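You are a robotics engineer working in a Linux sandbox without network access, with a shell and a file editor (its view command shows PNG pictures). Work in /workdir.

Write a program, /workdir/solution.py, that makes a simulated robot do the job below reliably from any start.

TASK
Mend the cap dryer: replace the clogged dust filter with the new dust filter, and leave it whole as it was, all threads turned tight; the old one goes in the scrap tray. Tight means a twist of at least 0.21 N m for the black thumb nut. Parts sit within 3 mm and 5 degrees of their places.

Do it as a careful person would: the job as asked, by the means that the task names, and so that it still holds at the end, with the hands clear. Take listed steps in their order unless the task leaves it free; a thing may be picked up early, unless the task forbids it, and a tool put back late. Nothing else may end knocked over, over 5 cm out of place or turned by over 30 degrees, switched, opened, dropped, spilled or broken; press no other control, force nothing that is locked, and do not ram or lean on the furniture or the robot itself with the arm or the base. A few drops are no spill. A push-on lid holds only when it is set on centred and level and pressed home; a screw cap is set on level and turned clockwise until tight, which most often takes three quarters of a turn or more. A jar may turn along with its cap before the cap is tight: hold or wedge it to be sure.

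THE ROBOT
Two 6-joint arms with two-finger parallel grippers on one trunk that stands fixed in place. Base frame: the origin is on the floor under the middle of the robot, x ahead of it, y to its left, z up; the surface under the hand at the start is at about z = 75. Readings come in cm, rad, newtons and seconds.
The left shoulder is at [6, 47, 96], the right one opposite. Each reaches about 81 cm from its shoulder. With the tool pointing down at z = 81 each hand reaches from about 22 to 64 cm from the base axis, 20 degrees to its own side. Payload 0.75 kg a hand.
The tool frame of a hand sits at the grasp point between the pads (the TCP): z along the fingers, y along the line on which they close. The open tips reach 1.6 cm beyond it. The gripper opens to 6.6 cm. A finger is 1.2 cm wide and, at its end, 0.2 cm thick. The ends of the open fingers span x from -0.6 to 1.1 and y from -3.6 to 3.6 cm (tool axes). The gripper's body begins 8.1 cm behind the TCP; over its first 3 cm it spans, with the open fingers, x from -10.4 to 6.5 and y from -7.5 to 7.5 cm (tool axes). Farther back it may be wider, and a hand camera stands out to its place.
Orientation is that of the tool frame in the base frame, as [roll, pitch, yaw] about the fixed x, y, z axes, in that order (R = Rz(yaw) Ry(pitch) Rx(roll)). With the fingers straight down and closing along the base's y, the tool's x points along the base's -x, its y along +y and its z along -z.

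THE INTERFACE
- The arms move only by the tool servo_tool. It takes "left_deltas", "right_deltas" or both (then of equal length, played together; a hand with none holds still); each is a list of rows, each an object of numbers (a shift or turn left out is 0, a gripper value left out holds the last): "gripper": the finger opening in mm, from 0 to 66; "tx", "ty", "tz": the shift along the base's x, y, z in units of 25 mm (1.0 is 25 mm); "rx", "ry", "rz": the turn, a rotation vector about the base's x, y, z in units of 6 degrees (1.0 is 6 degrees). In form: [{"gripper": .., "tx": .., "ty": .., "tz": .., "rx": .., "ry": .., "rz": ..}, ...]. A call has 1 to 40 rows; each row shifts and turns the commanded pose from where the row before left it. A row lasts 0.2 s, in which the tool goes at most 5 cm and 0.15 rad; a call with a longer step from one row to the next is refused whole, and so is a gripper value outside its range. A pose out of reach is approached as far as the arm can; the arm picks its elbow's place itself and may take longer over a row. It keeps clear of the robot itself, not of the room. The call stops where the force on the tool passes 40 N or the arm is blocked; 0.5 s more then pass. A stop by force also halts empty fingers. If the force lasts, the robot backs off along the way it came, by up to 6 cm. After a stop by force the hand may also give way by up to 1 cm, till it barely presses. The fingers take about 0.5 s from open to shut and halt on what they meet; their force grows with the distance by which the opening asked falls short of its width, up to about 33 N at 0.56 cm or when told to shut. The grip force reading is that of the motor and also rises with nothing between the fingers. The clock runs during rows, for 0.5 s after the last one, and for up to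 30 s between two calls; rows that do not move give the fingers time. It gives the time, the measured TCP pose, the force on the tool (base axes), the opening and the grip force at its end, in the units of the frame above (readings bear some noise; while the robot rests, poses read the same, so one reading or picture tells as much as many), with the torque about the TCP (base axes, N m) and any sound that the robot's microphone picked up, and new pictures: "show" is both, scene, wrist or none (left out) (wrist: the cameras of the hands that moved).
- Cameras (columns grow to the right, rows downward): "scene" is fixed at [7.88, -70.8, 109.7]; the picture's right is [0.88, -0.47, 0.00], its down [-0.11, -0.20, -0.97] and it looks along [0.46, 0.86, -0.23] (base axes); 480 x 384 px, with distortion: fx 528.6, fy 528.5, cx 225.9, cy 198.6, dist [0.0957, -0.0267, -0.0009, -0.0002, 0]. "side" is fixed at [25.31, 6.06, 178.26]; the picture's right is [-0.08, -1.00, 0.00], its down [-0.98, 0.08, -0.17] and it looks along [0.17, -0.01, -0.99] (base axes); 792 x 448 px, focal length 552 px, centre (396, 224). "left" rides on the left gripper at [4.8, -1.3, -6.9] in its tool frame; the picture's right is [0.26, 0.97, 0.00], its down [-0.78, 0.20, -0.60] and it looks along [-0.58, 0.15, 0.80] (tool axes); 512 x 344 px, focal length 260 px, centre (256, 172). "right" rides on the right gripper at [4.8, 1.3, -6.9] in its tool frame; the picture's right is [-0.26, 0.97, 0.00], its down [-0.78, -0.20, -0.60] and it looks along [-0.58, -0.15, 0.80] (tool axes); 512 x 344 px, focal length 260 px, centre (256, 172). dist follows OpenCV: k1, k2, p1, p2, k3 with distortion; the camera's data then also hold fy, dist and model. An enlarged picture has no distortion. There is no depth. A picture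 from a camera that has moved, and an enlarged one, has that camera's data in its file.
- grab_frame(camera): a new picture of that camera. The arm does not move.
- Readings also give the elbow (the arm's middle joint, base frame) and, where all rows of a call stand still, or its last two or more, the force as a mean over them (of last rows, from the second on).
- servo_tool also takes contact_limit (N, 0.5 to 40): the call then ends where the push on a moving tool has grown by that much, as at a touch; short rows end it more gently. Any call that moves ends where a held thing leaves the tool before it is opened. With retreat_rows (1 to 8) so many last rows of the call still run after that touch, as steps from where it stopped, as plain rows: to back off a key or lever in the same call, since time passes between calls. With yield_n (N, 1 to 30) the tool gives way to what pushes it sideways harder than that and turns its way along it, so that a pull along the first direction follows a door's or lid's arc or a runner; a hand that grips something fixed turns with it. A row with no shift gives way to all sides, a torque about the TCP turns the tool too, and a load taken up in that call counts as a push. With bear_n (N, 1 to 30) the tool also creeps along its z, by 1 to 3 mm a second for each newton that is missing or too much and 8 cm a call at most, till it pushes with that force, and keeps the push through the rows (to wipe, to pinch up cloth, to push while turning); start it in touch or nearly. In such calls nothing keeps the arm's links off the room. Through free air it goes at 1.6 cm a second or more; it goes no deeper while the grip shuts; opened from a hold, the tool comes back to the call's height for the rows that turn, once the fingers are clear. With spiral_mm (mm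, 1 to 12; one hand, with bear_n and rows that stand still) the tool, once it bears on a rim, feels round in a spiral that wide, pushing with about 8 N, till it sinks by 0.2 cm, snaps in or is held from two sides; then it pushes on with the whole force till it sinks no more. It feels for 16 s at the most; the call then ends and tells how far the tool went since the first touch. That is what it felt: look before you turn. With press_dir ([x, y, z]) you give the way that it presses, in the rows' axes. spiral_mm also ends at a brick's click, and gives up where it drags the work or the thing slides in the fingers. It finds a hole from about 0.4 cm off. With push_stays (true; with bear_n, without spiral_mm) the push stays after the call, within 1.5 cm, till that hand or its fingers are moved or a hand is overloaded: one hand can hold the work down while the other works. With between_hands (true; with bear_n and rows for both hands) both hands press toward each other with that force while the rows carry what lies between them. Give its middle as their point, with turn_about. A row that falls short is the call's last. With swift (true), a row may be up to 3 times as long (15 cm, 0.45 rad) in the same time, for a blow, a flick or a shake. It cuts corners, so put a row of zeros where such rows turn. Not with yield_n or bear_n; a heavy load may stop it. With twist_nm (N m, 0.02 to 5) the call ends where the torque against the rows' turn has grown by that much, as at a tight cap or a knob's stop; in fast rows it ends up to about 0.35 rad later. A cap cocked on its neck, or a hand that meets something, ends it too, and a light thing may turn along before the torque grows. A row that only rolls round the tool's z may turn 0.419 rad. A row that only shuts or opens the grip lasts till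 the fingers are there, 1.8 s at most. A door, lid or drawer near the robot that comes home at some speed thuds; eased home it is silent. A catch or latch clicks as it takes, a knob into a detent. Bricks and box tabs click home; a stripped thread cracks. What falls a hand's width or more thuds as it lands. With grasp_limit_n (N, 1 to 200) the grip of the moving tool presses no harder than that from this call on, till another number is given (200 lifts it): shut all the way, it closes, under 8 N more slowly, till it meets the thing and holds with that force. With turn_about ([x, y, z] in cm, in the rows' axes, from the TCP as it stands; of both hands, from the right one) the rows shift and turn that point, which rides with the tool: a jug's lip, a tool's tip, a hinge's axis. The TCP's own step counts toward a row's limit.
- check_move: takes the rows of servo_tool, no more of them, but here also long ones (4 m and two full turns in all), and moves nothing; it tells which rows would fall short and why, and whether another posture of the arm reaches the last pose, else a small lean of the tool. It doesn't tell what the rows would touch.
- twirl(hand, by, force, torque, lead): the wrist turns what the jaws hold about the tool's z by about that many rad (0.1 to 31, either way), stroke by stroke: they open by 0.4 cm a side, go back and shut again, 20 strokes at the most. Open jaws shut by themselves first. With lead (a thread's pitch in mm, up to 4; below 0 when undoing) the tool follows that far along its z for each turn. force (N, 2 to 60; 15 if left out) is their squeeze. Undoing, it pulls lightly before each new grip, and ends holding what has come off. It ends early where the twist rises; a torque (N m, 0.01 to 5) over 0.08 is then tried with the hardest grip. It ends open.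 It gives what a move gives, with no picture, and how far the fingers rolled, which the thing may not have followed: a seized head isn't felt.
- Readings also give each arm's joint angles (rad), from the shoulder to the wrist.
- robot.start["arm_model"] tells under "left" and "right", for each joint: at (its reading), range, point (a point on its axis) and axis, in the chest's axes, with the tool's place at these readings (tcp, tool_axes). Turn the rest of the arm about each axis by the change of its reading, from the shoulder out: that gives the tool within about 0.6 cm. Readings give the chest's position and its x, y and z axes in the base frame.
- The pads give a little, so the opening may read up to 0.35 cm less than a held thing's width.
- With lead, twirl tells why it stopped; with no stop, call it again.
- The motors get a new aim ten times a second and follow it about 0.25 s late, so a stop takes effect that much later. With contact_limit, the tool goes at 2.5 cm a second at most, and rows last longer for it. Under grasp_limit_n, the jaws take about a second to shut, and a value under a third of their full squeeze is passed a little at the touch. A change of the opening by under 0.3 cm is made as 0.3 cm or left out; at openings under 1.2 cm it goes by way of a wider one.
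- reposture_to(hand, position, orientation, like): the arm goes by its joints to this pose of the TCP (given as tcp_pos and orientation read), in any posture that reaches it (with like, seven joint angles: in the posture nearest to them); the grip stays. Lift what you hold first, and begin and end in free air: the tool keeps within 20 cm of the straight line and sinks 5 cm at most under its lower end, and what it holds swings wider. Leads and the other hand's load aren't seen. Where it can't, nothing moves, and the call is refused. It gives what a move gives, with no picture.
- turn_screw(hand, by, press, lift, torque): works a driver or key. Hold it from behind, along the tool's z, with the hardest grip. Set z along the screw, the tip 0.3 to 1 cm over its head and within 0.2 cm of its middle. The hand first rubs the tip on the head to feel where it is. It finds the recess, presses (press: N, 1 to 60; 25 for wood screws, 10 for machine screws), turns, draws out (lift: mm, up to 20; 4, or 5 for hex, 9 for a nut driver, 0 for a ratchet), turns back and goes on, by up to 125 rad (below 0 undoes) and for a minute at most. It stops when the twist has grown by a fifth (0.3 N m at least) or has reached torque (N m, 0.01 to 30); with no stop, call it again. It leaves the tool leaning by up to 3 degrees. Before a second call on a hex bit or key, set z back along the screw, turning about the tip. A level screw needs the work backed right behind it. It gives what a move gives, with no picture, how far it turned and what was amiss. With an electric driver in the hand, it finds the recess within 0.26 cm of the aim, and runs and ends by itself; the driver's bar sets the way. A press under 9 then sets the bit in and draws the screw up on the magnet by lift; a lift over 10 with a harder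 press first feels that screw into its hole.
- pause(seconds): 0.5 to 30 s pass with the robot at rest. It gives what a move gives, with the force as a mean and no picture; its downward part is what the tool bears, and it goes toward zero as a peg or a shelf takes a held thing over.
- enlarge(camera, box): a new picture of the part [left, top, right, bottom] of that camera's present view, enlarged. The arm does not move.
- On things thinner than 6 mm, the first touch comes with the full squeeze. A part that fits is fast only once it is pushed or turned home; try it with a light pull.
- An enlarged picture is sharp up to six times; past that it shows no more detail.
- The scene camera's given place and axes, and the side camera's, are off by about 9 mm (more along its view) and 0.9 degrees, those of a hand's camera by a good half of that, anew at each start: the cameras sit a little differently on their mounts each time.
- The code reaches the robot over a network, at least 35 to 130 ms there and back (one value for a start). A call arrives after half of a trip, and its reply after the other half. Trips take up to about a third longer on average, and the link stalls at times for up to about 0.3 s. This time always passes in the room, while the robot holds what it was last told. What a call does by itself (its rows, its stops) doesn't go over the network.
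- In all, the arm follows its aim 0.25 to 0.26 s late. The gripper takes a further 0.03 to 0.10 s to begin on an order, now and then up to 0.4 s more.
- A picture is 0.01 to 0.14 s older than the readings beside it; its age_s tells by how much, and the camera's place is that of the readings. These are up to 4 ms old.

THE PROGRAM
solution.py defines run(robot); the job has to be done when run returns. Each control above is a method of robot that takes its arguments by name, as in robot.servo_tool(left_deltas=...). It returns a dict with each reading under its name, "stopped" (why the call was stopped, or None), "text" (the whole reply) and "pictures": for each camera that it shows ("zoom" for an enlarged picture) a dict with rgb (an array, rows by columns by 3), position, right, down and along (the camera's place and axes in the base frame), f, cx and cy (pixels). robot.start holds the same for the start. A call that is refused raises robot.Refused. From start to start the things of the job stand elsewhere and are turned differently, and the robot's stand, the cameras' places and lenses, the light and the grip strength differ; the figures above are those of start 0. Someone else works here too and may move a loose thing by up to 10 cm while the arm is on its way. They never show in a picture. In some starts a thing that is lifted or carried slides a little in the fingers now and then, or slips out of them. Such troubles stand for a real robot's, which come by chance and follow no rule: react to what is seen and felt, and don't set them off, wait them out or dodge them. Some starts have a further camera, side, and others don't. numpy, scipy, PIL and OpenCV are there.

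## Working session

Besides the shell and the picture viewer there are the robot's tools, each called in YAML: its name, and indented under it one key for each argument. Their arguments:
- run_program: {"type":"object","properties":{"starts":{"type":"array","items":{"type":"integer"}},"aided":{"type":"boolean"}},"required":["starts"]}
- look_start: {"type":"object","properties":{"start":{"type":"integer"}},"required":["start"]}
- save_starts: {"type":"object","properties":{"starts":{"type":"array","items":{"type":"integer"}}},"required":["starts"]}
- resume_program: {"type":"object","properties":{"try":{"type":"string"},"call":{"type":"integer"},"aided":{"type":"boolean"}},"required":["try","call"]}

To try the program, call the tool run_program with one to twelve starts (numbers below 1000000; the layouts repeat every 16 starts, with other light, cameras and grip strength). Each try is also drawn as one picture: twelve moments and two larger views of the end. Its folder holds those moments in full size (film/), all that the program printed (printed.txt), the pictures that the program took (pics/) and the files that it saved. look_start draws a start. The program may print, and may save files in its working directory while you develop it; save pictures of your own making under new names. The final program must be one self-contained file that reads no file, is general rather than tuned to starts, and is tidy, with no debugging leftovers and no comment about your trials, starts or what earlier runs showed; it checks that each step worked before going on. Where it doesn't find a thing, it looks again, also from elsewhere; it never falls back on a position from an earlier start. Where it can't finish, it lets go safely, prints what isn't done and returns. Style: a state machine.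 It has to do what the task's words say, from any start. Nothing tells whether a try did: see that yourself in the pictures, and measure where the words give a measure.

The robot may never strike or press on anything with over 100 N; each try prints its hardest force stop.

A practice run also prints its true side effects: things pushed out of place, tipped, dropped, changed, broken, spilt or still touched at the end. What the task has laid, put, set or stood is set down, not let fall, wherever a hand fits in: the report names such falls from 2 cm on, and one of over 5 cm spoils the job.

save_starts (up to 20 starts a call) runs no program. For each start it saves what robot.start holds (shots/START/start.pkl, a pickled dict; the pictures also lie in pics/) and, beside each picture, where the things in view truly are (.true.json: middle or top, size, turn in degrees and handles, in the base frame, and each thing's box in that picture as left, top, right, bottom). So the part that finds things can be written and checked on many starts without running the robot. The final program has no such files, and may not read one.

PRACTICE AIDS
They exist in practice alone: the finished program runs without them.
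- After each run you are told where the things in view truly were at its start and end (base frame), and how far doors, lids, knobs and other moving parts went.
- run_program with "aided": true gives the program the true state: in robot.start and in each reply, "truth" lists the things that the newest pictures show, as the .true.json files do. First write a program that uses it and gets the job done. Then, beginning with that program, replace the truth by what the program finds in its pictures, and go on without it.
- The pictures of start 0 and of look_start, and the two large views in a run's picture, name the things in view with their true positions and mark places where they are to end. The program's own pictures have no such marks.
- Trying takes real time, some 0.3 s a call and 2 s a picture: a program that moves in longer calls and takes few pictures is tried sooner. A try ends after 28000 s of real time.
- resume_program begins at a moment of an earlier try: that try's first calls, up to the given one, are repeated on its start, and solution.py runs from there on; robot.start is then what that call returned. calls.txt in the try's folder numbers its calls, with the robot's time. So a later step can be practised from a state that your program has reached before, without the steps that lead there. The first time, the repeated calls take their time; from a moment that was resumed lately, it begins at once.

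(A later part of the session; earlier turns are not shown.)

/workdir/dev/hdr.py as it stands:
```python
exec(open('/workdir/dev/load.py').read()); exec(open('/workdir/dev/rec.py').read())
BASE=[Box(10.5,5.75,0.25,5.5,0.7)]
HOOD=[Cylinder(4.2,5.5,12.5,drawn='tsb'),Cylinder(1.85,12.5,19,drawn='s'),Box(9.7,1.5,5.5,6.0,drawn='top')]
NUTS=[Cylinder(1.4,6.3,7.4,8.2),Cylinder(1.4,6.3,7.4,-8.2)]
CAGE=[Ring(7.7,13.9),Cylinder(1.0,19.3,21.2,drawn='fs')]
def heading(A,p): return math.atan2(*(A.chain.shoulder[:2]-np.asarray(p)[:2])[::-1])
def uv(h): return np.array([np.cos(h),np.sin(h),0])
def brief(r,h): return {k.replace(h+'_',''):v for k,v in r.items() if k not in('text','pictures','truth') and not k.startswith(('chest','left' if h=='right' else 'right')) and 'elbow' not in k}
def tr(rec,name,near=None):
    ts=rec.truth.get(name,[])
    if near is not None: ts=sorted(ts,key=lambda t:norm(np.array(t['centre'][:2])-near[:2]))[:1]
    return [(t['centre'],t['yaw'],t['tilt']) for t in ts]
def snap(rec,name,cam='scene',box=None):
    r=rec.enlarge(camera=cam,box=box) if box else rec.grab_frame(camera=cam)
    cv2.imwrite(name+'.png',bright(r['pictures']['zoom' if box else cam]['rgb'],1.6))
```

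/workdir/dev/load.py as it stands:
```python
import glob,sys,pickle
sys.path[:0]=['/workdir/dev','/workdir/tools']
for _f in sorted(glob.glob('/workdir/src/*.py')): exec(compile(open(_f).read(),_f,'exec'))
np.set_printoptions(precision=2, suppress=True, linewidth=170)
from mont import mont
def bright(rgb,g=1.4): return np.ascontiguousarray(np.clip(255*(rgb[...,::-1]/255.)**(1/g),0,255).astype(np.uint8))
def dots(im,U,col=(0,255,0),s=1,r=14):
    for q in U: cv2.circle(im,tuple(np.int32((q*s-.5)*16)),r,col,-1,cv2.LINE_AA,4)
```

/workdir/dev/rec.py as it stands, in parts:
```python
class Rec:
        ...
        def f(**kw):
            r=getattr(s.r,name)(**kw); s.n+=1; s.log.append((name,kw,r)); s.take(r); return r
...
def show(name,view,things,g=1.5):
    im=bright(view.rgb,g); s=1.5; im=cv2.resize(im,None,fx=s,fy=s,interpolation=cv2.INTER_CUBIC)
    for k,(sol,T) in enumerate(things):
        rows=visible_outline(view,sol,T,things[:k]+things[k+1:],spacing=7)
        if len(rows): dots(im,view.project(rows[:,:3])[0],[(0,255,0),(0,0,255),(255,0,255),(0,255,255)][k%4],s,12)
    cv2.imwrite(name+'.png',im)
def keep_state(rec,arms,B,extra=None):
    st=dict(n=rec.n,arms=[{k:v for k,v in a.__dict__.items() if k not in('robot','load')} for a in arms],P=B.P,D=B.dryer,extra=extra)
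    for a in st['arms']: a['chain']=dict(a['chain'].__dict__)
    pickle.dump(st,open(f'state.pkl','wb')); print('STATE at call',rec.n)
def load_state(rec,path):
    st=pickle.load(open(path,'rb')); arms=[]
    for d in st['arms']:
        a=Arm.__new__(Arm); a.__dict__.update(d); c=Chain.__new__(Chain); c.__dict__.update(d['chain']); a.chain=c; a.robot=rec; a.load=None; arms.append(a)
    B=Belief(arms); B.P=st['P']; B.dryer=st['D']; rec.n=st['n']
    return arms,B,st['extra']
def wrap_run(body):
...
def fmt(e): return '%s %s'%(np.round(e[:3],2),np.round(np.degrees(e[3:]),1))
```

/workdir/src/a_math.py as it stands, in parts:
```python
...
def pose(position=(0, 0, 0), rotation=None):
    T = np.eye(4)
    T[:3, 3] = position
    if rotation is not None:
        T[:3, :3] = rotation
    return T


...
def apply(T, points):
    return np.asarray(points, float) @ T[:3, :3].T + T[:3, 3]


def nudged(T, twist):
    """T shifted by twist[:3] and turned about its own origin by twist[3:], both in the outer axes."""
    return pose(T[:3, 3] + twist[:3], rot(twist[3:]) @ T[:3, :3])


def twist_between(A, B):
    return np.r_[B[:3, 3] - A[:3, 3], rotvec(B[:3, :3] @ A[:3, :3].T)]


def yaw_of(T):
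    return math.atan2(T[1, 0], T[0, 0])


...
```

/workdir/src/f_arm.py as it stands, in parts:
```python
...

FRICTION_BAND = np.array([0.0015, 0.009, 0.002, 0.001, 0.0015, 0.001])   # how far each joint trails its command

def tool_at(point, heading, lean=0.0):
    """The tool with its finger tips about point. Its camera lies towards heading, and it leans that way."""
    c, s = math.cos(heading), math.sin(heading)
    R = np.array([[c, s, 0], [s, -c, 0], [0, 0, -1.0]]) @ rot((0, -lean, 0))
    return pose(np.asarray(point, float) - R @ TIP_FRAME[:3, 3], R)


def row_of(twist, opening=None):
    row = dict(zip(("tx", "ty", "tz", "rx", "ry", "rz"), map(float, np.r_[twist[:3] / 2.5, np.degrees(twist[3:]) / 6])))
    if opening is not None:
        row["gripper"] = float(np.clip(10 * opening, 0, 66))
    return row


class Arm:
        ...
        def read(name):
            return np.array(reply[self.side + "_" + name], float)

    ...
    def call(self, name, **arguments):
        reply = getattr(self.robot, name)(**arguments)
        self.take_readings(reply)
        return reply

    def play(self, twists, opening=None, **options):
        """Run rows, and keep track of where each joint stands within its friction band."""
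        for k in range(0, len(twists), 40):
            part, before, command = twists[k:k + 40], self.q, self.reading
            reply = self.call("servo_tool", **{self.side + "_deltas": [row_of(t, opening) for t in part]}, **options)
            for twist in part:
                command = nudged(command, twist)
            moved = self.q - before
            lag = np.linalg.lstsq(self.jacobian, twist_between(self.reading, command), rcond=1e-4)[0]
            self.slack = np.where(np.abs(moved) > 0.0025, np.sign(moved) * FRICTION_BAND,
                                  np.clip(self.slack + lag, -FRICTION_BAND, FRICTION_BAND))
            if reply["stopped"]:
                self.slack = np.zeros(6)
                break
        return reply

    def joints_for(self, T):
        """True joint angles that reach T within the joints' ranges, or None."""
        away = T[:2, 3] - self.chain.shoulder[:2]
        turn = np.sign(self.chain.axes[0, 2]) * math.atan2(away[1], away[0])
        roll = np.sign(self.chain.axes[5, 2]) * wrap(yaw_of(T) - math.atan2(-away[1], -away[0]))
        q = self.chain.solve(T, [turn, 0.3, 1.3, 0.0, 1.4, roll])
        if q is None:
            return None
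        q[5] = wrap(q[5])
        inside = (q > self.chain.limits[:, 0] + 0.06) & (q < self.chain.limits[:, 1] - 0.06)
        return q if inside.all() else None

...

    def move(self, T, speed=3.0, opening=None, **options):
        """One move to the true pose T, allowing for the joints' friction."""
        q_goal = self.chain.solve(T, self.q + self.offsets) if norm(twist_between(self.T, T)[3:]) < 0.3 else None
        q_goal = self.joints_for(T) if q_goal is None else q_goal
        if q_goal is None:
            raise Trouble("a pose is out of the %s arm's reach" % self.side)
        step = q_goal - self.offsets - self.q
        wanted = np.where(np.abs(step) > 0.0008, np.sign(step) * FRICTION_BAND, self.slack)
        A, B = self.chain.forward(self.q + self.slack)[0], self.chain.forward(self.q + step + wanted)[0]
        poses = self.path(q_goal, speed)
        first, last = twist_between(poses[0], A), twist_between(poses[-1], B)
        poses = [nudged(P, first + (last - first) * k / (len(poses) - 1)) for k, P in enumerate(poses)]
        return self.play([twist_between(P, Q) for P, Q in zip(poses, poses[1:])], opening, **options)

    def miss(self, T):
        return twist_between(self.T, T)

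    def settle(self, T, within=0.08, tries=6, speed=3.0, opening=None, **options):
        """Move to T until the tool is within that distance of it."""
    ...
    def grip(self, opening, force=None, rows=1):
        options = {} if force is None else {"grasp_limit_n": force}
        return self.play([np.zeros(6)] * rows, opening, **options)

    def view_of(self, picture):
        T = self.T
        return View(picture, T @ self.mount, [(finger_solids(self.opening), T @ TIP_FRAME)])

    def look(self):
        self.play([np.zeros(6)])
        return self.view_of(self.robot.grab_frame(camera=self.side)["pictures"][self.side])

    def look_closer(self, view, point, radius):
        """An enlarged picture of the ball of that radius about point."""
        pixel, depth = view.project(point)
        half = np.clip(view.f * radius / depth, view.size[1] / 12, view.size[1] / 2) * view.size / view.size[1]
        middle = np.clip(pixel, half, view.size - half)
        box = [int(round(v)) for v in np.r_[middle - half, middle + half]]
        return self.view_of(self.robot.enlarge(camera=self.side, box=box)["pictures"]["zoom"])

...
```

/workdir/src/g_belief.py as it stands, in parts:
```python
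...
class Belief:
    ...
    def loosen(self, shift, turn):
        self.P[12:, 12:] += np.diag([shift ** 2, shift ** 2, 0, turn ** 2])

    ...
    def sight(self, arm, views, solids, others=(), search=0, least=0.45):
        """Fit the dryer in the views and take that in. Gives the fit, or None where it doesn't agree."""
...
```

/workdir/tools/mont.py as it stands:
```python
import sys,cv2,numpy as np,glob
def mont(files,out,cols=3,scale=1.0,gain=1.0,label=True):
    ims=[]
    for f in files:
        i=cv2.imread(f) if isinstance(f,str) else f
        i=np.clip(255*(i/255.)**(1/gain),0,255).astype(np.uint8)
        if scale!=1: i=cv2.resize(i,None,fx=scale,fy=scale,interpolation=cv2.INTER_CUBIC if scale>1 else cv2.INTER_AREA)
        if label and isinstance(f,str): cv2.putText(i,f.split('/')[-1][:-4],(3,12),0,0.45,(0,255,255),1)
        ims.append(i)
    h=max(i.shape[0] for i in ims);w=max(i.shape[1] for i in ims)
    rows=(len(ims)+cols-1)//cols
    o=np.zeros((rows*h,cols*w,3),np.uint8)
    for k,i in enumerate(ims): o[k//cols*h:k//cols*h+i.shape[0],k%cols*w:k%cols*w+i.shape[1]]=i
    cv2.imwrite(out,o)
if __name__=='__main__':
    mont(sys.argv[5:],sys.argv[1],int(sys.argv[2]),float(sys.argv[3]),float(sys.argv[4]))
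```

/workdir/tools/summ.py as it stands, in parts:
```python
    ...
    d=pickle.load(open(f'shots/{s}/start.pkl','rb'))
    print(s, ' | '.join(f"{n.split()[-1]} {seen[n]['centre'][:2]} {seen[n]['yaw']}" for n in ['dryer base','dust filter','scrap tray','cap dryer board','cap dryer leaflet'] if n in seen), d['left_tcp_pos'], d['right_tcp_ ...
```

View /workdir/v/m.png

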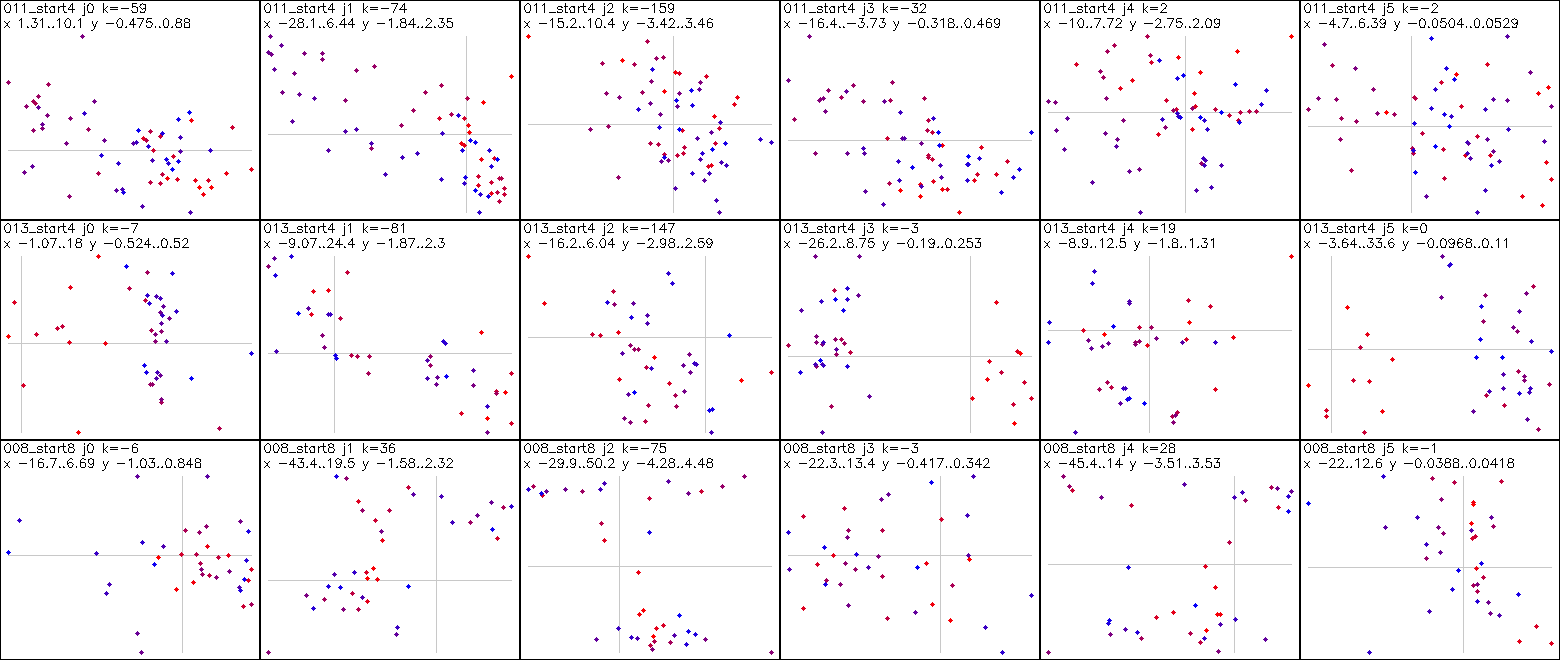

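```bash
cd /workdir; python3 - <<'EOF'
s=open('src/f_arm.py').read()
s=s.replace("np.array([0.0015, 0.009, 0.002, 0.001, 0.0015, 0.001])","np.array([0.002, 0.013, 0.003, 0.002, 0.002, 0.002])")
a=s.index("    def play("); b=s.index("    def joints_for")
s=s[:a]+'''    def play(self, twists, opening=None, pressing=False, **options):
        """Run rows, and keep track of how far each joint's command lies beyond the joint."""
        openings = opening if isinstance(opening, list) else [opening] * len(twists)
        for k in range(0, len(twists), 40):
            part, before, command = twists[k:k + 40], self.q, self.reading
            rows = [row_of(twist, gap) for twist, gap in zip(part, openings[k:])]
            reply = self.call("servo_tool", **{self.side + "_deltas": rows}, **options)
            if reply["stopped"]:
                self.slack = np.zeros(6)
                break
            for twist in part:
                command = nudged(command, twist)
            moved = self.q - before
            slack = self.slack + np.linalg.lstsq(self.jacobian, twist_between(self.reading, command), rcond=1e-4)[0]
            slack = slack if pressing else np.clip(slack, -FRICTION_BAND, FRICTION_BAND)
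            self.slack = np.where(np.abs(moved) > 0.03, np.sign(moved) * FRICTION_BAND, slack)
        return reply

'''+s[b:]
s=s.replace("def move(self, T, speed=3.0, opening=None, **options):","def move(self, T, speed=3.0, opening=None, urge=1.0, **options):")
s=s.replace("wanted = np.where(np.abs(step) > 0.0008, np.sign(step) * FRICTION_BAND, self.slack)","wanted = urge * np.clip(step / 0.003, -1, 1) * FRICTION_BAND")
open('src/f_arm.py','w').write(s)
EOF
cat > solution.py <<'EOF'
exec(open('/workdir/dev/hdr.py').read())
def body(rec):
    arms,B,_=load_state(rec,'/workdir/runs/010_start4/state.pkl'); L,R=arms
    M=BASE+HOOD+NUTS
    L.move(tool_at(L.tips+16*UP,heading(L,L.tips)))
    lean=np.radians(-8)
    def at(z,turn=0):
        T=tool_at(apply(B.dryer,(-8.2,0,z)),yaw_of(B.dryer),lean); T=T@pose((0.27,0,0))
        return T@pose((0,0,0),rot((0,0,turn)))
    L.move(at(24),opening=4.0); L.move(at(12))
    v=L.look(); f=B.sight(L,[v],M,search=10)
    for z in (9,7.6,7.0,6.65,6.65,6.65,6.65): r=L.move(at(z,.7)); print(fmt(L.miss(at(z,.7))),1000*L.slack)
    L.move(at(6.65,.7),urge=0)
    nut=apply(B.dryer,(-8.2,0,7))
    def strokes(n,a,force):
        ax=L.reading[:3,2]; k=math.ceil(abs(a)/0.4); Z=np.zeros(6); t=np.r_[0,0,0,ax*a/k]
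        return L.play(([Z]+[t]*k+[Z,Z]+[-t]*k+[Z])*n,([0]*(k+2)+[3.8]*(k+2))*n,grasp_limit_n=force)
    def report(i,z0):
        v=L.view_of(rec.grab_frame(camera='left')['pictures']['left']); show(f'b{i}',v,[(BASE,B.dryer)],2); print('%.0f'%rec.t,i,tr(rec,'black thumb nut',nut),tr(rec,'dryer base'),fmt(L.miss(at(z0,.7))),1000*L.slack)
    r=strokes(1,-0.4,40)
    z=6.65
    for i in range(20):
        z=max(z,rec.truth['black thumb nut'] and tr(rec,'black thumb nut',nut)[0][0][2]-82.5+6.7)
        L.move(at(z,0.7),urge=0.3)
        r=strokes(3,-1.4,8); report(i,z)
        if r['stopped']: print(r['stopped'])
        if i>8 and z<6.7+0.1*0.6*(i-3): break
    keep_state(rec,arms,B)
    L.grip(0,10); print(L.opening)
    for k in range(4):
        L.move(L.T@pose((0,0,-0.4))); print(L.tips,L.force,L.opening); report(30+k,z)
run=wrap_run(body)
EOF
```

```text
(no output)
```

resume_program:
  try: "010_start4"
  call: 75
  aided: true

```text
start 4: the program ran to its end; ended at 327 s after 65 calls; force stops 0; side effects: dryer nut0 is still touched; picture: runs/014_start4/film.png
truly, at the start (base frame, cm): dryer base middle [34.0, 10.4, 81.5], turned -103.0 degrees; dust filter middle [29.4, 32.5, 77.0], turned 156.0 degrees; air hood middle [34.0, 10.4, 88.0], turned -103.0 degrees; dome cage middle [34.0, 10.4, 93.1], turned -103.0 degrees; black thumb nut middle [35.9, 18.4, 82.5], turned -103.0 degrees; black thumb nut middle [32.2, 2.4, 82.5], turned -103.0 degrees; dryer scrap top [46.4, -11.9, 76.2], turned -90.0 degrees; cap dryer board middle [36.6, 12.6, 75.4], turned -90.0 degrees; scrap tray middle [46.4, -11.9, 77.0], turned -90.0 degrees; cap dryer leaflet middle [70.8, 7.0, 88.3], turned -91.0 degrees; box lid middle [51.3,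 60.8, 85.0], turned -88.0 degrees
truly, at the end (base frame, cm): dryer base middle [34.1, 10.5, 81.5], turned -102.0 degrees; dust filter middle [29.6, 32.4, 77.0], turned 156.0 degrees; filter guard middle [34.1, 10.5, 86.7], turned -102.0 degrees; air hood middle [34.1, 10.5, 88.0], turned -102.0 degrees; dome cage middle [45.0, 32.2, 79.7], turned -11.0 degrees; black thumb nut middle [35.6, 18.8, 84.6], turned -93.0 degrees; black thumb nut middle [32.4, 2.5, 82.5], turned -102.0 degrees; dryer scrap top [46.5, -12.1, 76.2], turned -90.0 degrees; cap dryer board middle [36.7, 12.5, 75.4], turned -90.0 degrees; scrap tray middle [46.5, -12.1, 77.0], turned -90.0 degrees; cap brush middle [45.9, -32.8, 76.6], turned -62.0 degrees; cap dryer leaflet middle [70.8, 7.0, 88.3], turned -91.0 degrees; lint roller roll middle [47.2, -50.7, 77.6], turned to 0.0 degrees (shut 0.0, open 360.0); lint roller middle [46.5, -55.8, 77.6], turned 82.0 degrees; box lid middle [51.3, 60.8, 85.0], turned -88.0 degrees; baseball cap middle [54.4, 60.4, 82.4], its own corners [[41.5, 68.4, 78.8], [41.5, 54.1, 77.7], [62.3, 53.0, 81.0], [62.0, 66.6, 83.2]], 71% lying open
truly, parts that move: lint roller roll turns from 0 (shut) to 360 (open) degrees: 0 at the start, 0 to 0 on the way, 0 at the end
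```

```bash
cd /workdir; d=$(ls -d runs/* | tail -1); echo $d; cat $d/log.txt
```

```text
runs/014_start4
[0.08 0.05 0.12] [ 0.7 -1.  -0.1] [ 2. 13.  3.  2. -2. -2.]
[-0.16 -0.15 -0.05] [0.1 0.1 0. ] [ 2.   13.    2.57 -2.   -2.    2.  ]
[0.1  0.07 0.01] [-0.2 -0.2  0.2] [-0.97 10.18  3.    2.   -2.    0.09]
[0.04 0.   0.12] [-0.3 -0.1  0.1] [-2.    8.27  3.    2.   -2.   -2.  ]
[ 0.03 -0.03  0.3 ] [ 0.1 -0.  -0.2] [ -0.16 -13.    -2.7   -2.     2.     0.49]
[ 0.07 -0.07  0.01] [ 0.1  0.1 -0.2] [ 0.87 -9.7  -3.   -2.    2.   -0.58]
[ 0.11 -0.19  0.08] [-0.1 -0.2  0.4] [ 1.95 13.   -3.   -1.19  1.26  2.  ]
163 0 [([35.9, 18.4, 82.6], 159.0, 0)] [([34.1, 10.4, 81.5], -103.0, 0)] [-0.19  0.18 -0.24] [ 0.   0.2 -0.2] [-1.76  1.03  3.    2.   -2.   -2.  ]
176 1 [([35.8, 18.5, 82.6], 30.0, 0)] [([34.0, 10.5, 81.5], -102.0, 0)] [-0.03  0.05 -0.16] [0.2 0.1 0.4] [ 0.42 -0.17  0.24 -2.   -2.    2.  ]
188 2 [([35.8, 18.5, 82.7], -106.0, 0)] [([34.0, 10.5, 81.5], -102.0, 0)] [0.06 0.03 0.02] [ 0.1 -0.1 -0.3] [-0.13  3.81 -0.93 -1.45  0.31 -2.  ]
199 3 [([35.7, 18.6, 82.8], 114.0, 0)] [([34.0, 10.6, 81.5], -102.0, 0)] [-0.    0.08 -0.05] [-0.1 -0.   0.1] [-2.   -3.62  3.    1.73 -2.   -1.66]
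211 4 [([35.7, 18.6, 82.8], -16.0, 0)] [([34.0, 10.6, 81.5], -102.0, 0)] [ 0.07 -0.16  0.14] [-0.1 -0.1 -0.2] [ 1.65 -3.33 -3.   -1.04  2.    0.36]
224 5 [([35.8, 18.5, 82.9], -152.0, 0)] [([34.1, 10.5, 81.5], -102.0, 0)] [-0.04  0.08 -0.11] [-0.1  0.1  0.1] [-1.75  1.08  3.    2.   -2.   -2.  ]
236 6 [([35.8, 18.5, 82.9], 73.0, 0)] [([34.1, 10.5, 81.5], -102.0, 0)] [-0.01  0.08 -0.04] [-0.   0.2 -0.4] [-2.   -1.29  0.81  2.    2.   -2.  ]
248 7 [([35.9, 18.5, 83.0], -61.0, 0)] [([34.1, 10.5, 81.5], -102.0, 0)] [ 0.01 -0.   -0.08] [ 0.1 -0.   0.5] [ 1.68  2.59  0.55 -2.   -2.    2.  ]
260 8 [([35.8, 18.5, 83.1], 165.0, 0)] [([34.1, 10.5, 81.5], -102.0, 0)] [-0.04  0.04  0.05] [ 0.1  0.1 -0.2] [-0.07 -1.74 -0.31  1.15  2.   -2.  ]
272 9 [([35.8, 18.6, 83.1], 26.0, 0)] [([34.1, 10.5, 81.5], -102.0, 0)] [-0.04  0.05 -0.06] [-0.  -0.1 -0. ] [ 0.05 -5.58  3.   -0.35 -2.    0.02]
285 10 [([35.8, 18.5, 83.1], -95.0, 0)] [([34.1, 10.5, 81.5], -102.0, 0)] [-0.09  0.06 -0.08] [ 0.3 -0.1 -0. ] [ 2.   -2.47  3.   -2.    0.85  2.  ]
297 11 [([35.9, 18.5, 83.1], 142.0, 0)] [([34.1, 10.5, 81.5], -102.0, 0)] [-0.06  0.02 -0.04] [-0.1  0.1 -0.3] [-2.   -0.57  2.52  2.   -0.37 -2.  ]
309 12 [([35.9, 18.5, 83.1], 34.0, 0)] [([34.1, 10.5, 81.5], -102.0, 0)] [-0.02  0.05  0.03] [0.1 0.2 0. ] [-1.66 -0.03 -0.87  1.11  2.   -2.  ]
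322 13 [([35.9, 18.5, 83.1], -93.0, 0)] [([34.1, 10.5, 81.5], -102.0, 0)] [-0.04  0.03 -0.1 ] [0.  0.1 0.1] [-0.29  1.11  1.76  0.64 -2.    1.83]
STATE at call 131
2.77
[35.1  17.91 83.44] [ 4.1 -2.8 -5.1] 2.77
324 30 [([35.8, 18.6, 83.5], -93.0, 0)] [([34.1, 10.5, 81.5], -102.0, 0)] [ 0.09 -0.08 -0.41] [ 0.1 -0.1  0.4] [ -1.82 -12.58  -3.    -0.33   2.    -2.  ]
[34.99 18.02 83.78] [ 2.3 -1.7 -6.6] 2.77
325 31 [([35.7, 18.7, 83.8], -93.0, 1)] [([34.1, 10.5, 81.5], -102.0, 0)] [ 0.19 -0.18 -0.75] [ 0.1 -0.3  0.3] [ -1.18 -12.75  -3.    -2.     1.09  -0.36]
[34.9  18.03 84.12] [ 2.7 -2.4 -6.4] 2.77
326 32 [([35.7, 18.7, 84.2], -93.0, 1)] [([34.1, 10.5, 81.5], -102.0, 0)] [ 0.28 -0.2  -1.09] [ 0.2 -0.3  0.3] [ -2.   -12.18  -3.    -2.     2.     2.  ]
[34.86 18.15 84.56] [ 1.9 -2.7 -5.5] 2.77
327 33 [([35.6, 18.8, 84.6], -93.0, 0)] [([34.1, 10.5, 81.5], -102.0, 0)] [ 0.33 -0.31 -1.53] [ 0.2 -0.4  0.2] [ -0.88 -11.06  -3.    -0.2   -0.4   -1.53]
```

```bash
cd /workdir; cat > solution.py <<'EOF'
exec(open('/workdir/dev/hdr.py').read())
def body(rec):
    arms,B,_=load_state(rec,'/workdir/runs/014_start4/state.pkl'); L,R=arms
    M=BASE+HOOD
    lean=np.radians(-8)
    def at(z,turn=0,dx=0,dy=0):
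        T=tool_at(apply(B.dryer,(-8.2+dx,dy,z)),yaw_of(B.dryer),lean); T=T@pose((0.27,0,0))
        return T@pose((0,0,0),rot((0,0,turn)))
    nut=apply(B.dryer,(-8.2,0,7))
    def report(i,zoom=False):
        v=L.view_of(rec.grab_frame(camera='left')['pictures']['left']); show(f'b{i}',v,[(BASE,B.dryer)],2)
        print('%.0f'%rec.t,i,tr(rec,'black thumb nut',nut),tr(rec,'dryer base'),'tool',apply(inv(B.dryer),apply(L.T,(0,0,1.5))),L.force,L.moment,L.opening)
        if zoom: show(f'z{i}',L.look_closer(v,apply(B.dryer,(-8.2,0,6.6)),1.8),[(M,B.dryer)],2)
    L.settle(at(7.3),0.1); L.grip(0,10); report(0)
    L.move(at(9.5)); L.move(at(9.5,0,-3.5,0)); L.play([np.zeros(6)]); report(1,True)
    snap(rec,'s1','scene',[170,225,250,289])
    L.move(at(9.0))
    for k,(dx,dy) in enumerate([(0,0),(0,.15),(0,.3),(.2,0),(0,0)]):
        L.move(at(8.6,0,dx,dy)); L.move(at(8.2,0,dx,dy)); L.move(at(8.0,0,dx,dy)); report(f'{k}a')
        for j in range(4):
            r=L.play([np.array([0,0,-.3,0,0,0])],pressing=True); print('   ',apply(inv(B.dryer),apply(L.T,(0,0,1.5))),L.force,r['stopped'],r.get('sound'))
        report(f'{k}b')
        if k<4: L.move(at(9.2,0,dx,dy))
    L.move(L.T,urge=0); L.grip(3.8)
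    def strokes(n,a,force,**kw):
        ax=L.reading[:3,2]; k=math.ceil(abs(a)/0.4); Z=np.zeros(6); t=np.r_[0,0,0,ax*a/k]
        return L.play(([Z]+[t]*k+[Z,Z]+[-t]*k+[Z])*n,([0]*(k+2)+[3.8]*(k+2))*n,grasp_limit_n=force,**kw)
    for i in range(8):
        z=tr(rec,'black thumb nut',nut)[0][0][2]-82.5+6.65
        L.move(at(z,-0.7),urge=0.3)
        r=strokes(3,1.4,8); report(10+i); print(r['stopped'],r.get('sound'))
    keep_state(rec,arms,B)
run=wrap_run(body)
EOF
```

```text
(no output)
```

resume_program:
  try: "014_start4"
  call: 131
  aided: true

```text
start 4: the program ran to its end; ended at 528 s after 90 calls; force stops 8, the hardest at 57 N; side effects: none; picture: runs/015_start4/film.png
truly, at the start (base frame, cm): dryer base middle [34.0, 10.4, 81.5], turned -103.0 degrees; dust filter middle [29.4, 32.5, 77.0], turned 156.0 degrees; air hood middle [34.0, 10.4, 88.0], turned -103.0 degrees; dome cage middle [34.0, 10.4, 93.1], turned -103.0 degrees; black thumb nut middle [35.9, 18.4, 82.5], turned -103.0 degrees; black thumb nut middle [32.2, 2.4, 82.5], turned -103.0 degrees; dryer scrap top [46.4, -11.9, 76.2], turned -90.0 degrees; cap dryer board middle [36.6, 12.6, 75.4], turned -90.0 degrees; scrap tray middle [46.4, -11.9, 77.0], turned -90.0 degrees; cap dryer leaflet middle [70.8, 7.0, 88.3], turned -91.0 degrees; box lid middle [51.3, 60.8, 85.0], turned -88.0 degrees
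truly, at the end (base frame, cm): dryer base middle [35.8, 9.0, 81.5], turned -104.0 degrees; dust filter middle [30.8, 30.5, 77.0], turned 156.0 degrees; filter guard middle [35.9, 9.0, 86.6], turned -104.0 degrees; air hood middle [35.9, 9.0, 88.0], turned -104.0 degrees; dome cage middle [46.2, 30.3, 79.7], turned -11.0 degrees; black thumb nut middle [42.5, 22.4, 76.6], turned -48.0 degrees; black thumb nut middle [33.8, 1.1, 82.5], turned -104.0 degrees; dryer scrap top [47.6, -14.0, 76.2], turned -91.0 degrees; cap dryer board middle [37.9, 10.6, 75.4], turned -91.0 degrees; scrap tray middle [47.6, -14.0, 77.0], turned -91.0 degrees; cap dryer leaflet middle [70.8, 7.0, 88.3], turned -91.0 degrees; cap brush middle [45.9, -32.8, 76.6], turned -62.0 degrees; lint roller roll middle [47.2, -50.7, 77.6], turned to 0.0 degrees (shut 0.0, open 360.0); lint roller middle [46.5, -55.8, 77.6], turned 82.0 degrees
truly, parts that move: lint roller roll turns from 0 (shut) to 360 (open) degrees: 0 at the start, 0 to 0 on the way, 0 at the end
```

```bash
cd /workdir; d=$(ls -d runs/* | tail -1); echo $d; cat $d/log.txt; python3 tools/mont.py v/m.png 3 0.7 1.0 $d/b1.png $d/z1.png $d/s1.png $d/b0a.png $d/b2b.png $d/b4b.png
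```

```text
runs/015_start4
329 0 [([35.9, 18.5, 83.1], -87.0, 0)] [([34.1, 10.5, 81.5], -102.0, 0)] tool [-7.97  0.01  7.41] [ 1.8 -2.   0.4] [ 0.12  0.04 -0.05] 2.57
332 1 [([37.2, 22.0, 85.4], -86.0, 2)] [([34.1, 10.5, 81.5], -102.0, 0)] tool [-11.69   0.51   9.77] [ 8.4 -6.5 -3.4] [ 0.21  0.18 -0.04] 2.57
336 0a [([36.1, 18.6, 83.7], -86.0, 2)] [([34.1, 10.5, 81.5], -102.0, 0)] tool [-8.16  0.13  8.05] [ 0.3 -0.4  2.5] [-0.06  0.04  0.02] 2.57
    [-8.13  0.12  8.01] [-0.5  0.2  7.7] None None
    [-7.99  0.21  7.92] [-0.4 -0.5 11.6] None None
    [-7.82  0.24  7.77] [ 0.2 -0.8 13.1] None None
    [-7.73  0.26  7.52] [ 1.  -1.4 13.1] None None
339 0b [([36.1, 18.3, 83.7], -79.0, 17)] [([34.1, 10.5, 81.5], -102.0, 0)] tool [-7.73  0.26  7.52] [ 1.  -1.4 13.1] [ 0.23  0.22 -0.05] 2.57
342 1a [([36.2, 18.8, 84.3], -79.0, 18)] [([34.1, 10.5, 81.5], -102.0, 0)] tool [-8.17  0.29  8.06] [0.8 1.4 2.2] [ 0.15  0.27 -0.04] 2.54
    [-8.15  0.32  7.68] [0.4 0.  3.5] None None
    [-8.12  0.38  7.66] [ 0.4 -0.7  7.9] None None
    [-8.02  0.46  7.6 ] [-1.6  2.7 13.5] None None
    [-7.86  0.51  7.42] [-0.3 -0.2 13.4] None None
345 1b [([36.4, 18.4, 83.8], -79.0, 21)] [([34.2, 10.5, 81.5], -102.0, 0)] tool [-7.86  0.51  7.42] [-0.3 -0.2 13.4] [ 0.2   0.3  -0.08] 2.57
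349 2a [([36.2, 18.8, 84.2], -79.0, 21)] [([34.2, 10.5, 81.5], -102.0, 0)] tool [-8.2   0.25  7.82] [-2.5  1.7  1.2] [-0.14 -0.21  0.04] 2.54
    [-8.23  0.18  7.56] [-1.6  2.5  3.9] None None
    [-8.21  0.22  7.54] [-2.   2.1  8.2] None None
    [-8.17  0.35  7.49] [-1.8 -0.1 11.8] None None
    [-8.02  0.46  7.38] [-1.5  1.9 12.7] None None
352 2b [([36.4, 18.6, 83.8], -79.0, 22)] [([34.2, 10.5, 81.5], -102.0, 0)] tool [-8.02  0.46  7.38] [-1.5  1.9 12.7] [ 0.22  0.3  -0.07] 2.57
355 3a [([35.8, 18.5, 84.5], -79.0, 22)] [([34.2, 10.5, 81.5], -102.0, 0)] tool [-7.81 -0.09  8.04] [ 0.9 -0.8  3.5] [ 0.13  0.21 -0.01] 2.54
    [-7.88 -0.08  7.78] [ 0.9 -1.9  4.4] None None
    [-7.9  -0.05  7.47] [ 1.5 -0.4  3.9] None None
    [-7.86 -0.    7.35] [ 1.  -0.4  7.1] None None
    [-7.8   0.04  7.28] [ 0.8  0.3 10.9] None None
358 3b [([35.9, 18.4, 83.8], -78.0, 23)] [([34.2, 10.5, 81.5], -102.0, 0)] tool [-7.8   0.04  7.28] [ 0.8  0.3 10.9] [ 0.26  0.2  -0.06] 2.54
362 4a [([36.1, 18.8, 84.6], -78.0, 23)] [([34.2, 10.5, 81.5], -102.0, 0)] tool [-8.19  0.08  8.11] [ 0.9 -1.2  3.3] [ 0.23  0.14 -0.05] 2.54
    [-8.18  0.08  7.79] [ 1.  -1.5  3.1] None None
    [-8.18  0.1   7.47] [-0.2  0.   2.3] None None
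    [-8.19  0.12  7.41] [ 1.6 -0.9  8.2] None None
    [-8.13  0.2   7.4 ] [ 0.   0.4 11.4] None None
365 4b [([36.1, 18.7, 83.9], -79.0, 23)] [([34.2, 10.5, 81.5], -102.0, 0)] tool [-8.13  0.2   7.4 ] [ 0.   0.4 11.4] [ 0.25  0.25 -0.08] 2.54
378 10 [([41.4, 24.1, 76.6], -48.0, 6)] [([34.7, 10.3, 81.5], -105.0, 0)] tool [-8.14  0.19  6.08] [-2.3  0.5  1. ] [ 0.12  0.01 -0.03] 2.18
stopped in row 16 (left hand): the held thing left the tool; the commanded pose is now the measured one None
399 11 [([41.5, 23.8, 76.6], -48.0, 6)] [([35.0, 10.1, 81.5], -106.0, 0)] tool [-7.33  0.42  6.07] [ 4.3 -4.3  1. ] [ 0.05  0.08 -0.07] 3.8
None None
417 12 [([41.9, 22.8, 76.6], -48.0, 6)] [([35.0, 9.2, 81.5], -103.0, 0)] tool [-6.65  1.08  6.27] [ 3.8 -2.6  1. ] [0.01 0.14 0.03] 3.8
None None
439 13 [([42.0, 22.6, 76.6], -48.0, 6)] [([35.3, 9.0, 81.5], -103.0, 0)] tool [-6.73  1.6   5.99] [ 5.  -3.6  0.9] [ 0.17  0.13 -0.13] 3.83
None None
463 14 [([42.1, 22.5, 76.6], -48.0, 6)] [([35.5, 8.9, 81.5], -104.0, 0)] tool [-6.76  1.88  5.97] [ 3.2 -2.   0.8] [ 0.06  0.27 -0.15] 3.93
None None
486 15 [([42.3, 22.4, 76.6], -48.0, 6)] [([35.6, 8.8, 81.5], -104.0, 0)] tool [-6.75  2.2   5.99] [ 5.9 -3.9  3.7] [ 0.11  0.34 -0.16] 3.86
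None None
511 16 [([42.3, 22.3, 76.6], -48.0, 6)] [([35.6, 8.8, 81.5], -104.0, 0)] tool [-6.73  2.31  6.11] [-0.8 -0.7  1.1] [-0.09  0.01  0.08] 3.76
None None
528 17 [([42.5, 22.4, 76.6], -48.0, 6)] [([35.8, 9.0, 81.5], -104.0, 0)] tool [-6.68  2.58  6.25] [ 2.7 -2.9  3.2] [ 0.16  0.26 -0.08] 3.76
None None
STATE at call 221
```

View /workdir/v/m.png

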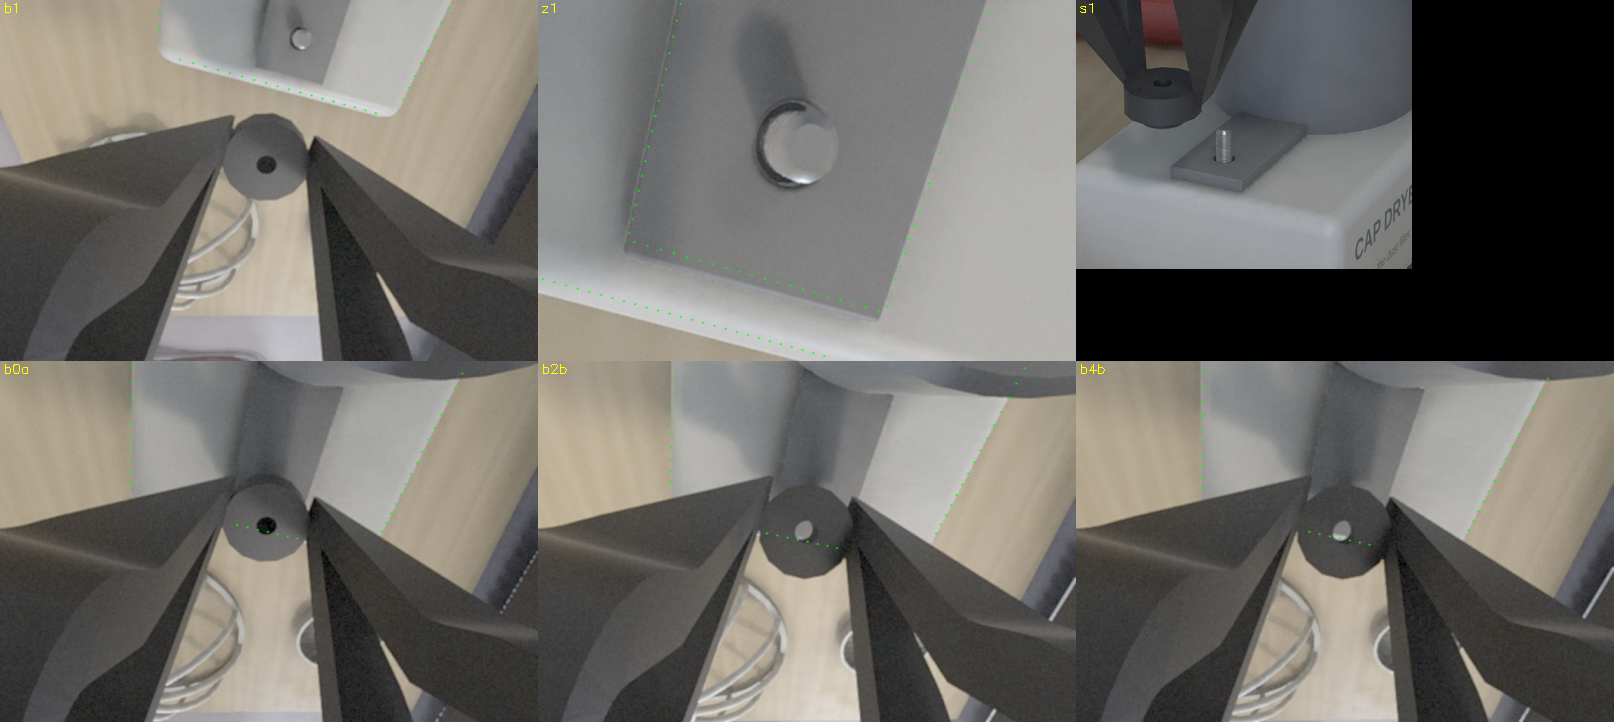

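```bash
cd /workdir; cat > solution.py <<'EOF'
exec(open('/workdir/dev/hdr.py').read())
def body(rec):
    arms,B,_=load_state(rec,'/workdir/runs/014_start4/state.pkl'); L,R=arms
    lean=np.radians(-8); s=-1
    def at(z,turn=0,p=None):
        T=tool_at(apply(B.dryer,(s*8.2,0,z)) if p is None else (p[0],p[1],B.dryer[2,3]+z),yaw_of(B.dryer)+(s>0)*np.pi,lean); T=T@pose((0.27,0,0))
        return T@pose((0,0,0),rot((0,0,turn)))
    def strokes(n,a,force,**kw):
        ax=L.reading[:3,2]; k=math.ceil(abs(a)/0.4); Z=np.zeros(6); t=np.r_[0,0,0,ax*a/k]
        return L.play(([Z]+[t]*k+[Z,Z]+[-t]*k+[Z])*n,([0]*(k+2)+[3.8]*(k+2))*n,grasp_limit_n=force,**kw)
    def park(p):
        L.settle(at(7.2),0.12); L.grip(0,40); L.move(at(10)); L.move(at(14)); L.move(at(14,0,p)); L.move(at(2,0,p)); L.move(at(0.9,0,p)); L.move(at(0.6,0,p)); L.grip(3.8); L.move(at(20,0,p))
    park((39,23))
    s=1
    L.move(at(26)); L.move(at(12))
    M=BASE+HOOD+NUTS[:1]; B.loosen(0.2,0.02)
    v=L.look(); f=B.sight(L,[v],M,search=10); show('a0',v,[(M,B.dryer)]); print(f.share)
    for z in (9,7.6,7.0,6.65): r=L.move(at(z,.7)); print(fmt(L.miss(at(z,.7))),1000*L.slack)
    L.move(at(6.65,.7),urge=0)
    strokes(1,-0.4,40)
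    for i in range(10):
        L.move(at(6.7+i*0.06,0.7),urge=0.3); r=strokes(3,-1.4,8); print(r['stopped'])
    park((25,12))
    c=B.dryer[:3,3]; hd=yaw_of(B.dryer)-np.pi/2
    def H(z,p=c): return tool_at((p[0],p[1],c[2]+z),hd,0)
    L.move(H(26),opening=5.5); v=L.look(); show('a1',v,[(BASE+HOOD,B.dryer)]); L.move(H(18)); L.settle(H(16.5),0.1); L.grip(0,40); print('hood',L.opening)
    keep_state(rec,arms,B)
    for z in (17,17.5,18,19,21,23,25):
        r=L.move(H(z)); print(z,L.force,r['stopped'],r.get('sound'),fmt(L.miss(H(z))))
    v=L.look(); show('a2',v,[(BASE,B.dryer)]); snap(rec,'s0','scene',[150,150,300,270])
    p=(48.5,8)
    L.move(H(25,p)); L.move(H(12,p)); L.move(H(11.2,p)); L.move(H(11,p)); print(L.force); L.grip(6.6); L.move(H(25,p))
    snap(rec,'s1','scene',[185,200,265,264])
    for k,(dh,d,z,ln) in enumerate([(0,2,17,0),(.7,7,12,.5),(0,11,9,.9)]):
        h0=heading(L,c)+dh
        L.move(tool_at(c+uv(h0)*d+z*UP,h0,ln))
        v=L.look(); f=B.sight(L,[v],BASE,search=10); print(f and (f.share,f.count)); show(f'o{k}',v,[(BASE,B.dryer)])
        z=L.look_closer(v,apply(B.dryer,(0,0,8.5)),4.5); show(f'z{k}',z,[(BASE,B.dryer)],2)
        pickle.dump((z.rgb,z.f,z.centre,inv(B.dryer)@z.camera),open(f'z{k}.pkl','wb'))
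    for n,ts in rec.truth.items(): print(ts)
    keep_state(rec,arms,B)
run=wrap_run(body)
EOF
```

```text
(no output)
```

resume_program:
  try: "014_start4"
  call: 131
  aided: true

```text
start 4: the program ran to its end; ended at 511 s after 77 calls; force stops 3, the hardest at 59 N; side effects: none; picture: runs/016_start4/film.png
truly, at the start (base frame, cm): dryer base middle [34.0, 10.4, 81.5], turned -103.0 degrees; dust filter middle [29.4, 32.5, 77.0], turned 156.0 degrees; air hood middle [34.0, 10.4, 88.0], turned -103.0 degrees; dome cage middle [34.0, 10.4, 93.1], turned -103.0 degrees; black thumb nut middle [35.9, 18.4, 82.5], turned -103.0 degrees; black thumb nut middle [32.2, 2.4, 82.5], turned -103.0 degrees; dryer scrap top [46.4, -11.9, 76.2], turned -90.0 degrees; cap dryer board middle [36.6, 12.6, 75.4], turned -90.0 degrees; scrap tray middle [46.4, -11.9, 77.0], turned -90.0 degrees; cap dryer leaflet middle [70.8, 7.0, 88.3], turned -91.0 degrees; box lid middle [51.3, 60.8, 85.0], turned -88.0 degrees
truly, at the end (base frame, cm): dryer base middle [30.9, 15.6, 81.5], turned -120.0 degrees; dust filter middle [28.6, 35.2, 77.0], turned 155.0 degrees; charcoal filter middle [30.9, 15.6, 84.8], turned -120.0 degrees; filter guard middle [30.9, 15.6, 86.6], turned -120.0 degrees; air hood middle [31.0, 15.7, 88.0], turned -120.0 degrees; dome cage middle [44.0, 34.8, 79.7], turned -12.0 degrees; black thumb nut middle [38.5, 26.2, 76.5], turned -94.0 degrees; black thumb nut middle [26.9, 8.5, 83.1], turned -144.0 degrees; dryer scrap top [44.8, -9.5, 76.2], turned -92.0 degrees; cap dryer board middle [35.4, 15.3, 75.4], turned -92.0 degrees; scrap tray middle [44.8, -9.5, 77.0], turned -92.0 degrees; cap brush middle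 [45.9, -32.8, 76.6], turned -62.0 degrees; lint roller roll middle [47.2, -50.7, 77.6], turned to 0.0 degrees (shut 0.0, open 360.0); cap dryer leaflet middle [70.8, 7.0, 88.3], turned -91.0 degrees; lint roller middle [46.5, -55.8, 77.6], turned 82.0 degrees
truly, parts that move: lint roller roll turns from 0 (shut) to 360 (open) degrees: 0 at the start, 0 to 0 on the way, 0 at the end
```

```bash
cd /workdir; d=$(ls -d runs/* | tail -1); echo $d; cut -c1-260 $d/log.txt; python3 tools/mont.py v/m.png 3 0.7 1.0 $d/a1.png $d/a2.png $d/s1.png $d/z0.png $d/z1.png $d/z2.png
```

```text
runs/016_start4
0.8518518518518519
[ 0.17 -0.15  0.12] [ 0.1 -1.   0. ] [ 2. 13. -3. -2. -2. -2.]
[-0.14 -0.3  -0.13] [ 0.  -0.3 -0.1] [ 2. 13. -3. -2. -2.  2.]
[0.08 0.02 0.1 ] [-0.2  0.2 -0.3] [-1.08 11.42 -3.    2.   -1.14 -2.  ]
[ 0.11 -0.03  0.18] [-0.3  0.1  0.3] [-2.   11.45 -1.65  2.    0.64 -1.31]
None
None
None
None
None
None
None
stopped in row 29 (left hand): the held thing left the tool; the commanded pose is now the measured one
None
None
hood 0.0
STATE at call 198
17 [ 0.1 -0.7 -5.9] None None [-0.02 -0.12  0.47] [-0.3 -0.2 -0.2]
17.5 [ 0.7 -0.5 -5.5] None None [-0.11  0.    0.06] [-0.2 -0.  -0.2]
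18 [ 0.4 -1.3 -5.8] None None [-0.07 -0.04 -0.19] [-0.   0.1  0.2]
19 [-0.7 -1.1 -5. ] None None [-0.14  0.06 -0.18] [0.2 0.2 0.2]
21 [ 0.3 -0.5 -5.2] None None [-0.15  0.04 -0.3 ] [ 0.4  0.4 -0. ]
23 [ 0.7 -0.8 -5.6] None None [-0.18  0.09 -0.09] [ 0.1  0.2 -0.1]
25 [ 1.1 -0.8 -5.9] None None [ 0.05 -0.01  0.01] [0.  0.  0.1]
Traceback (most recent call last):
  File "<string>", line 35, in run
  File "solution.py", line 32, in body
    L.move(H(25,p)); L.move(H(12,p)); L.move(H(11.2,p)); L.move(H(11,p)); print(L.force); L.grip(6.6); L.move(H(25,p))
    ~~~~~~^^^^^^^^^
  File "/workdir/src/f_arm.py", line 108, in move
    raise Trouble("a pose is out of the %s arm's reach" % self.side)
<run_path>.Trouble: a pose is out of the left arm's reach[ WARN:0@0.123] global loadsave.cpp:275 findDecoder imread_('runs/016_start4/s1.png'): can't open/read file: check file path/integrity
Traceback (most recent call last):
  File "/workdir/tools/mont.py", line 16, in <module>
    mont(sys.argv[5:],sys.argv[1],int(sys.argv[2]),float(sys.argv[3]),float(sys.argv[4]))
    ~~~~^^^^^^^^^^^^^^^^^^^^^^^^^^^^^^^^^^^^^^^^^^^^^^^^^^^^^^^^^^^^^^^^^^^^^^^^^^^^^^^^^
  File "/workdir/tools/mont.py", line 6, in mont
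    i=np.clip(255*(i/255.)**(1/gain),0,255).astype(np.uint8)
                   ~^~~~~
TypeError: unsupported operand type(s) for /: 'NoneType' and 'float'
```

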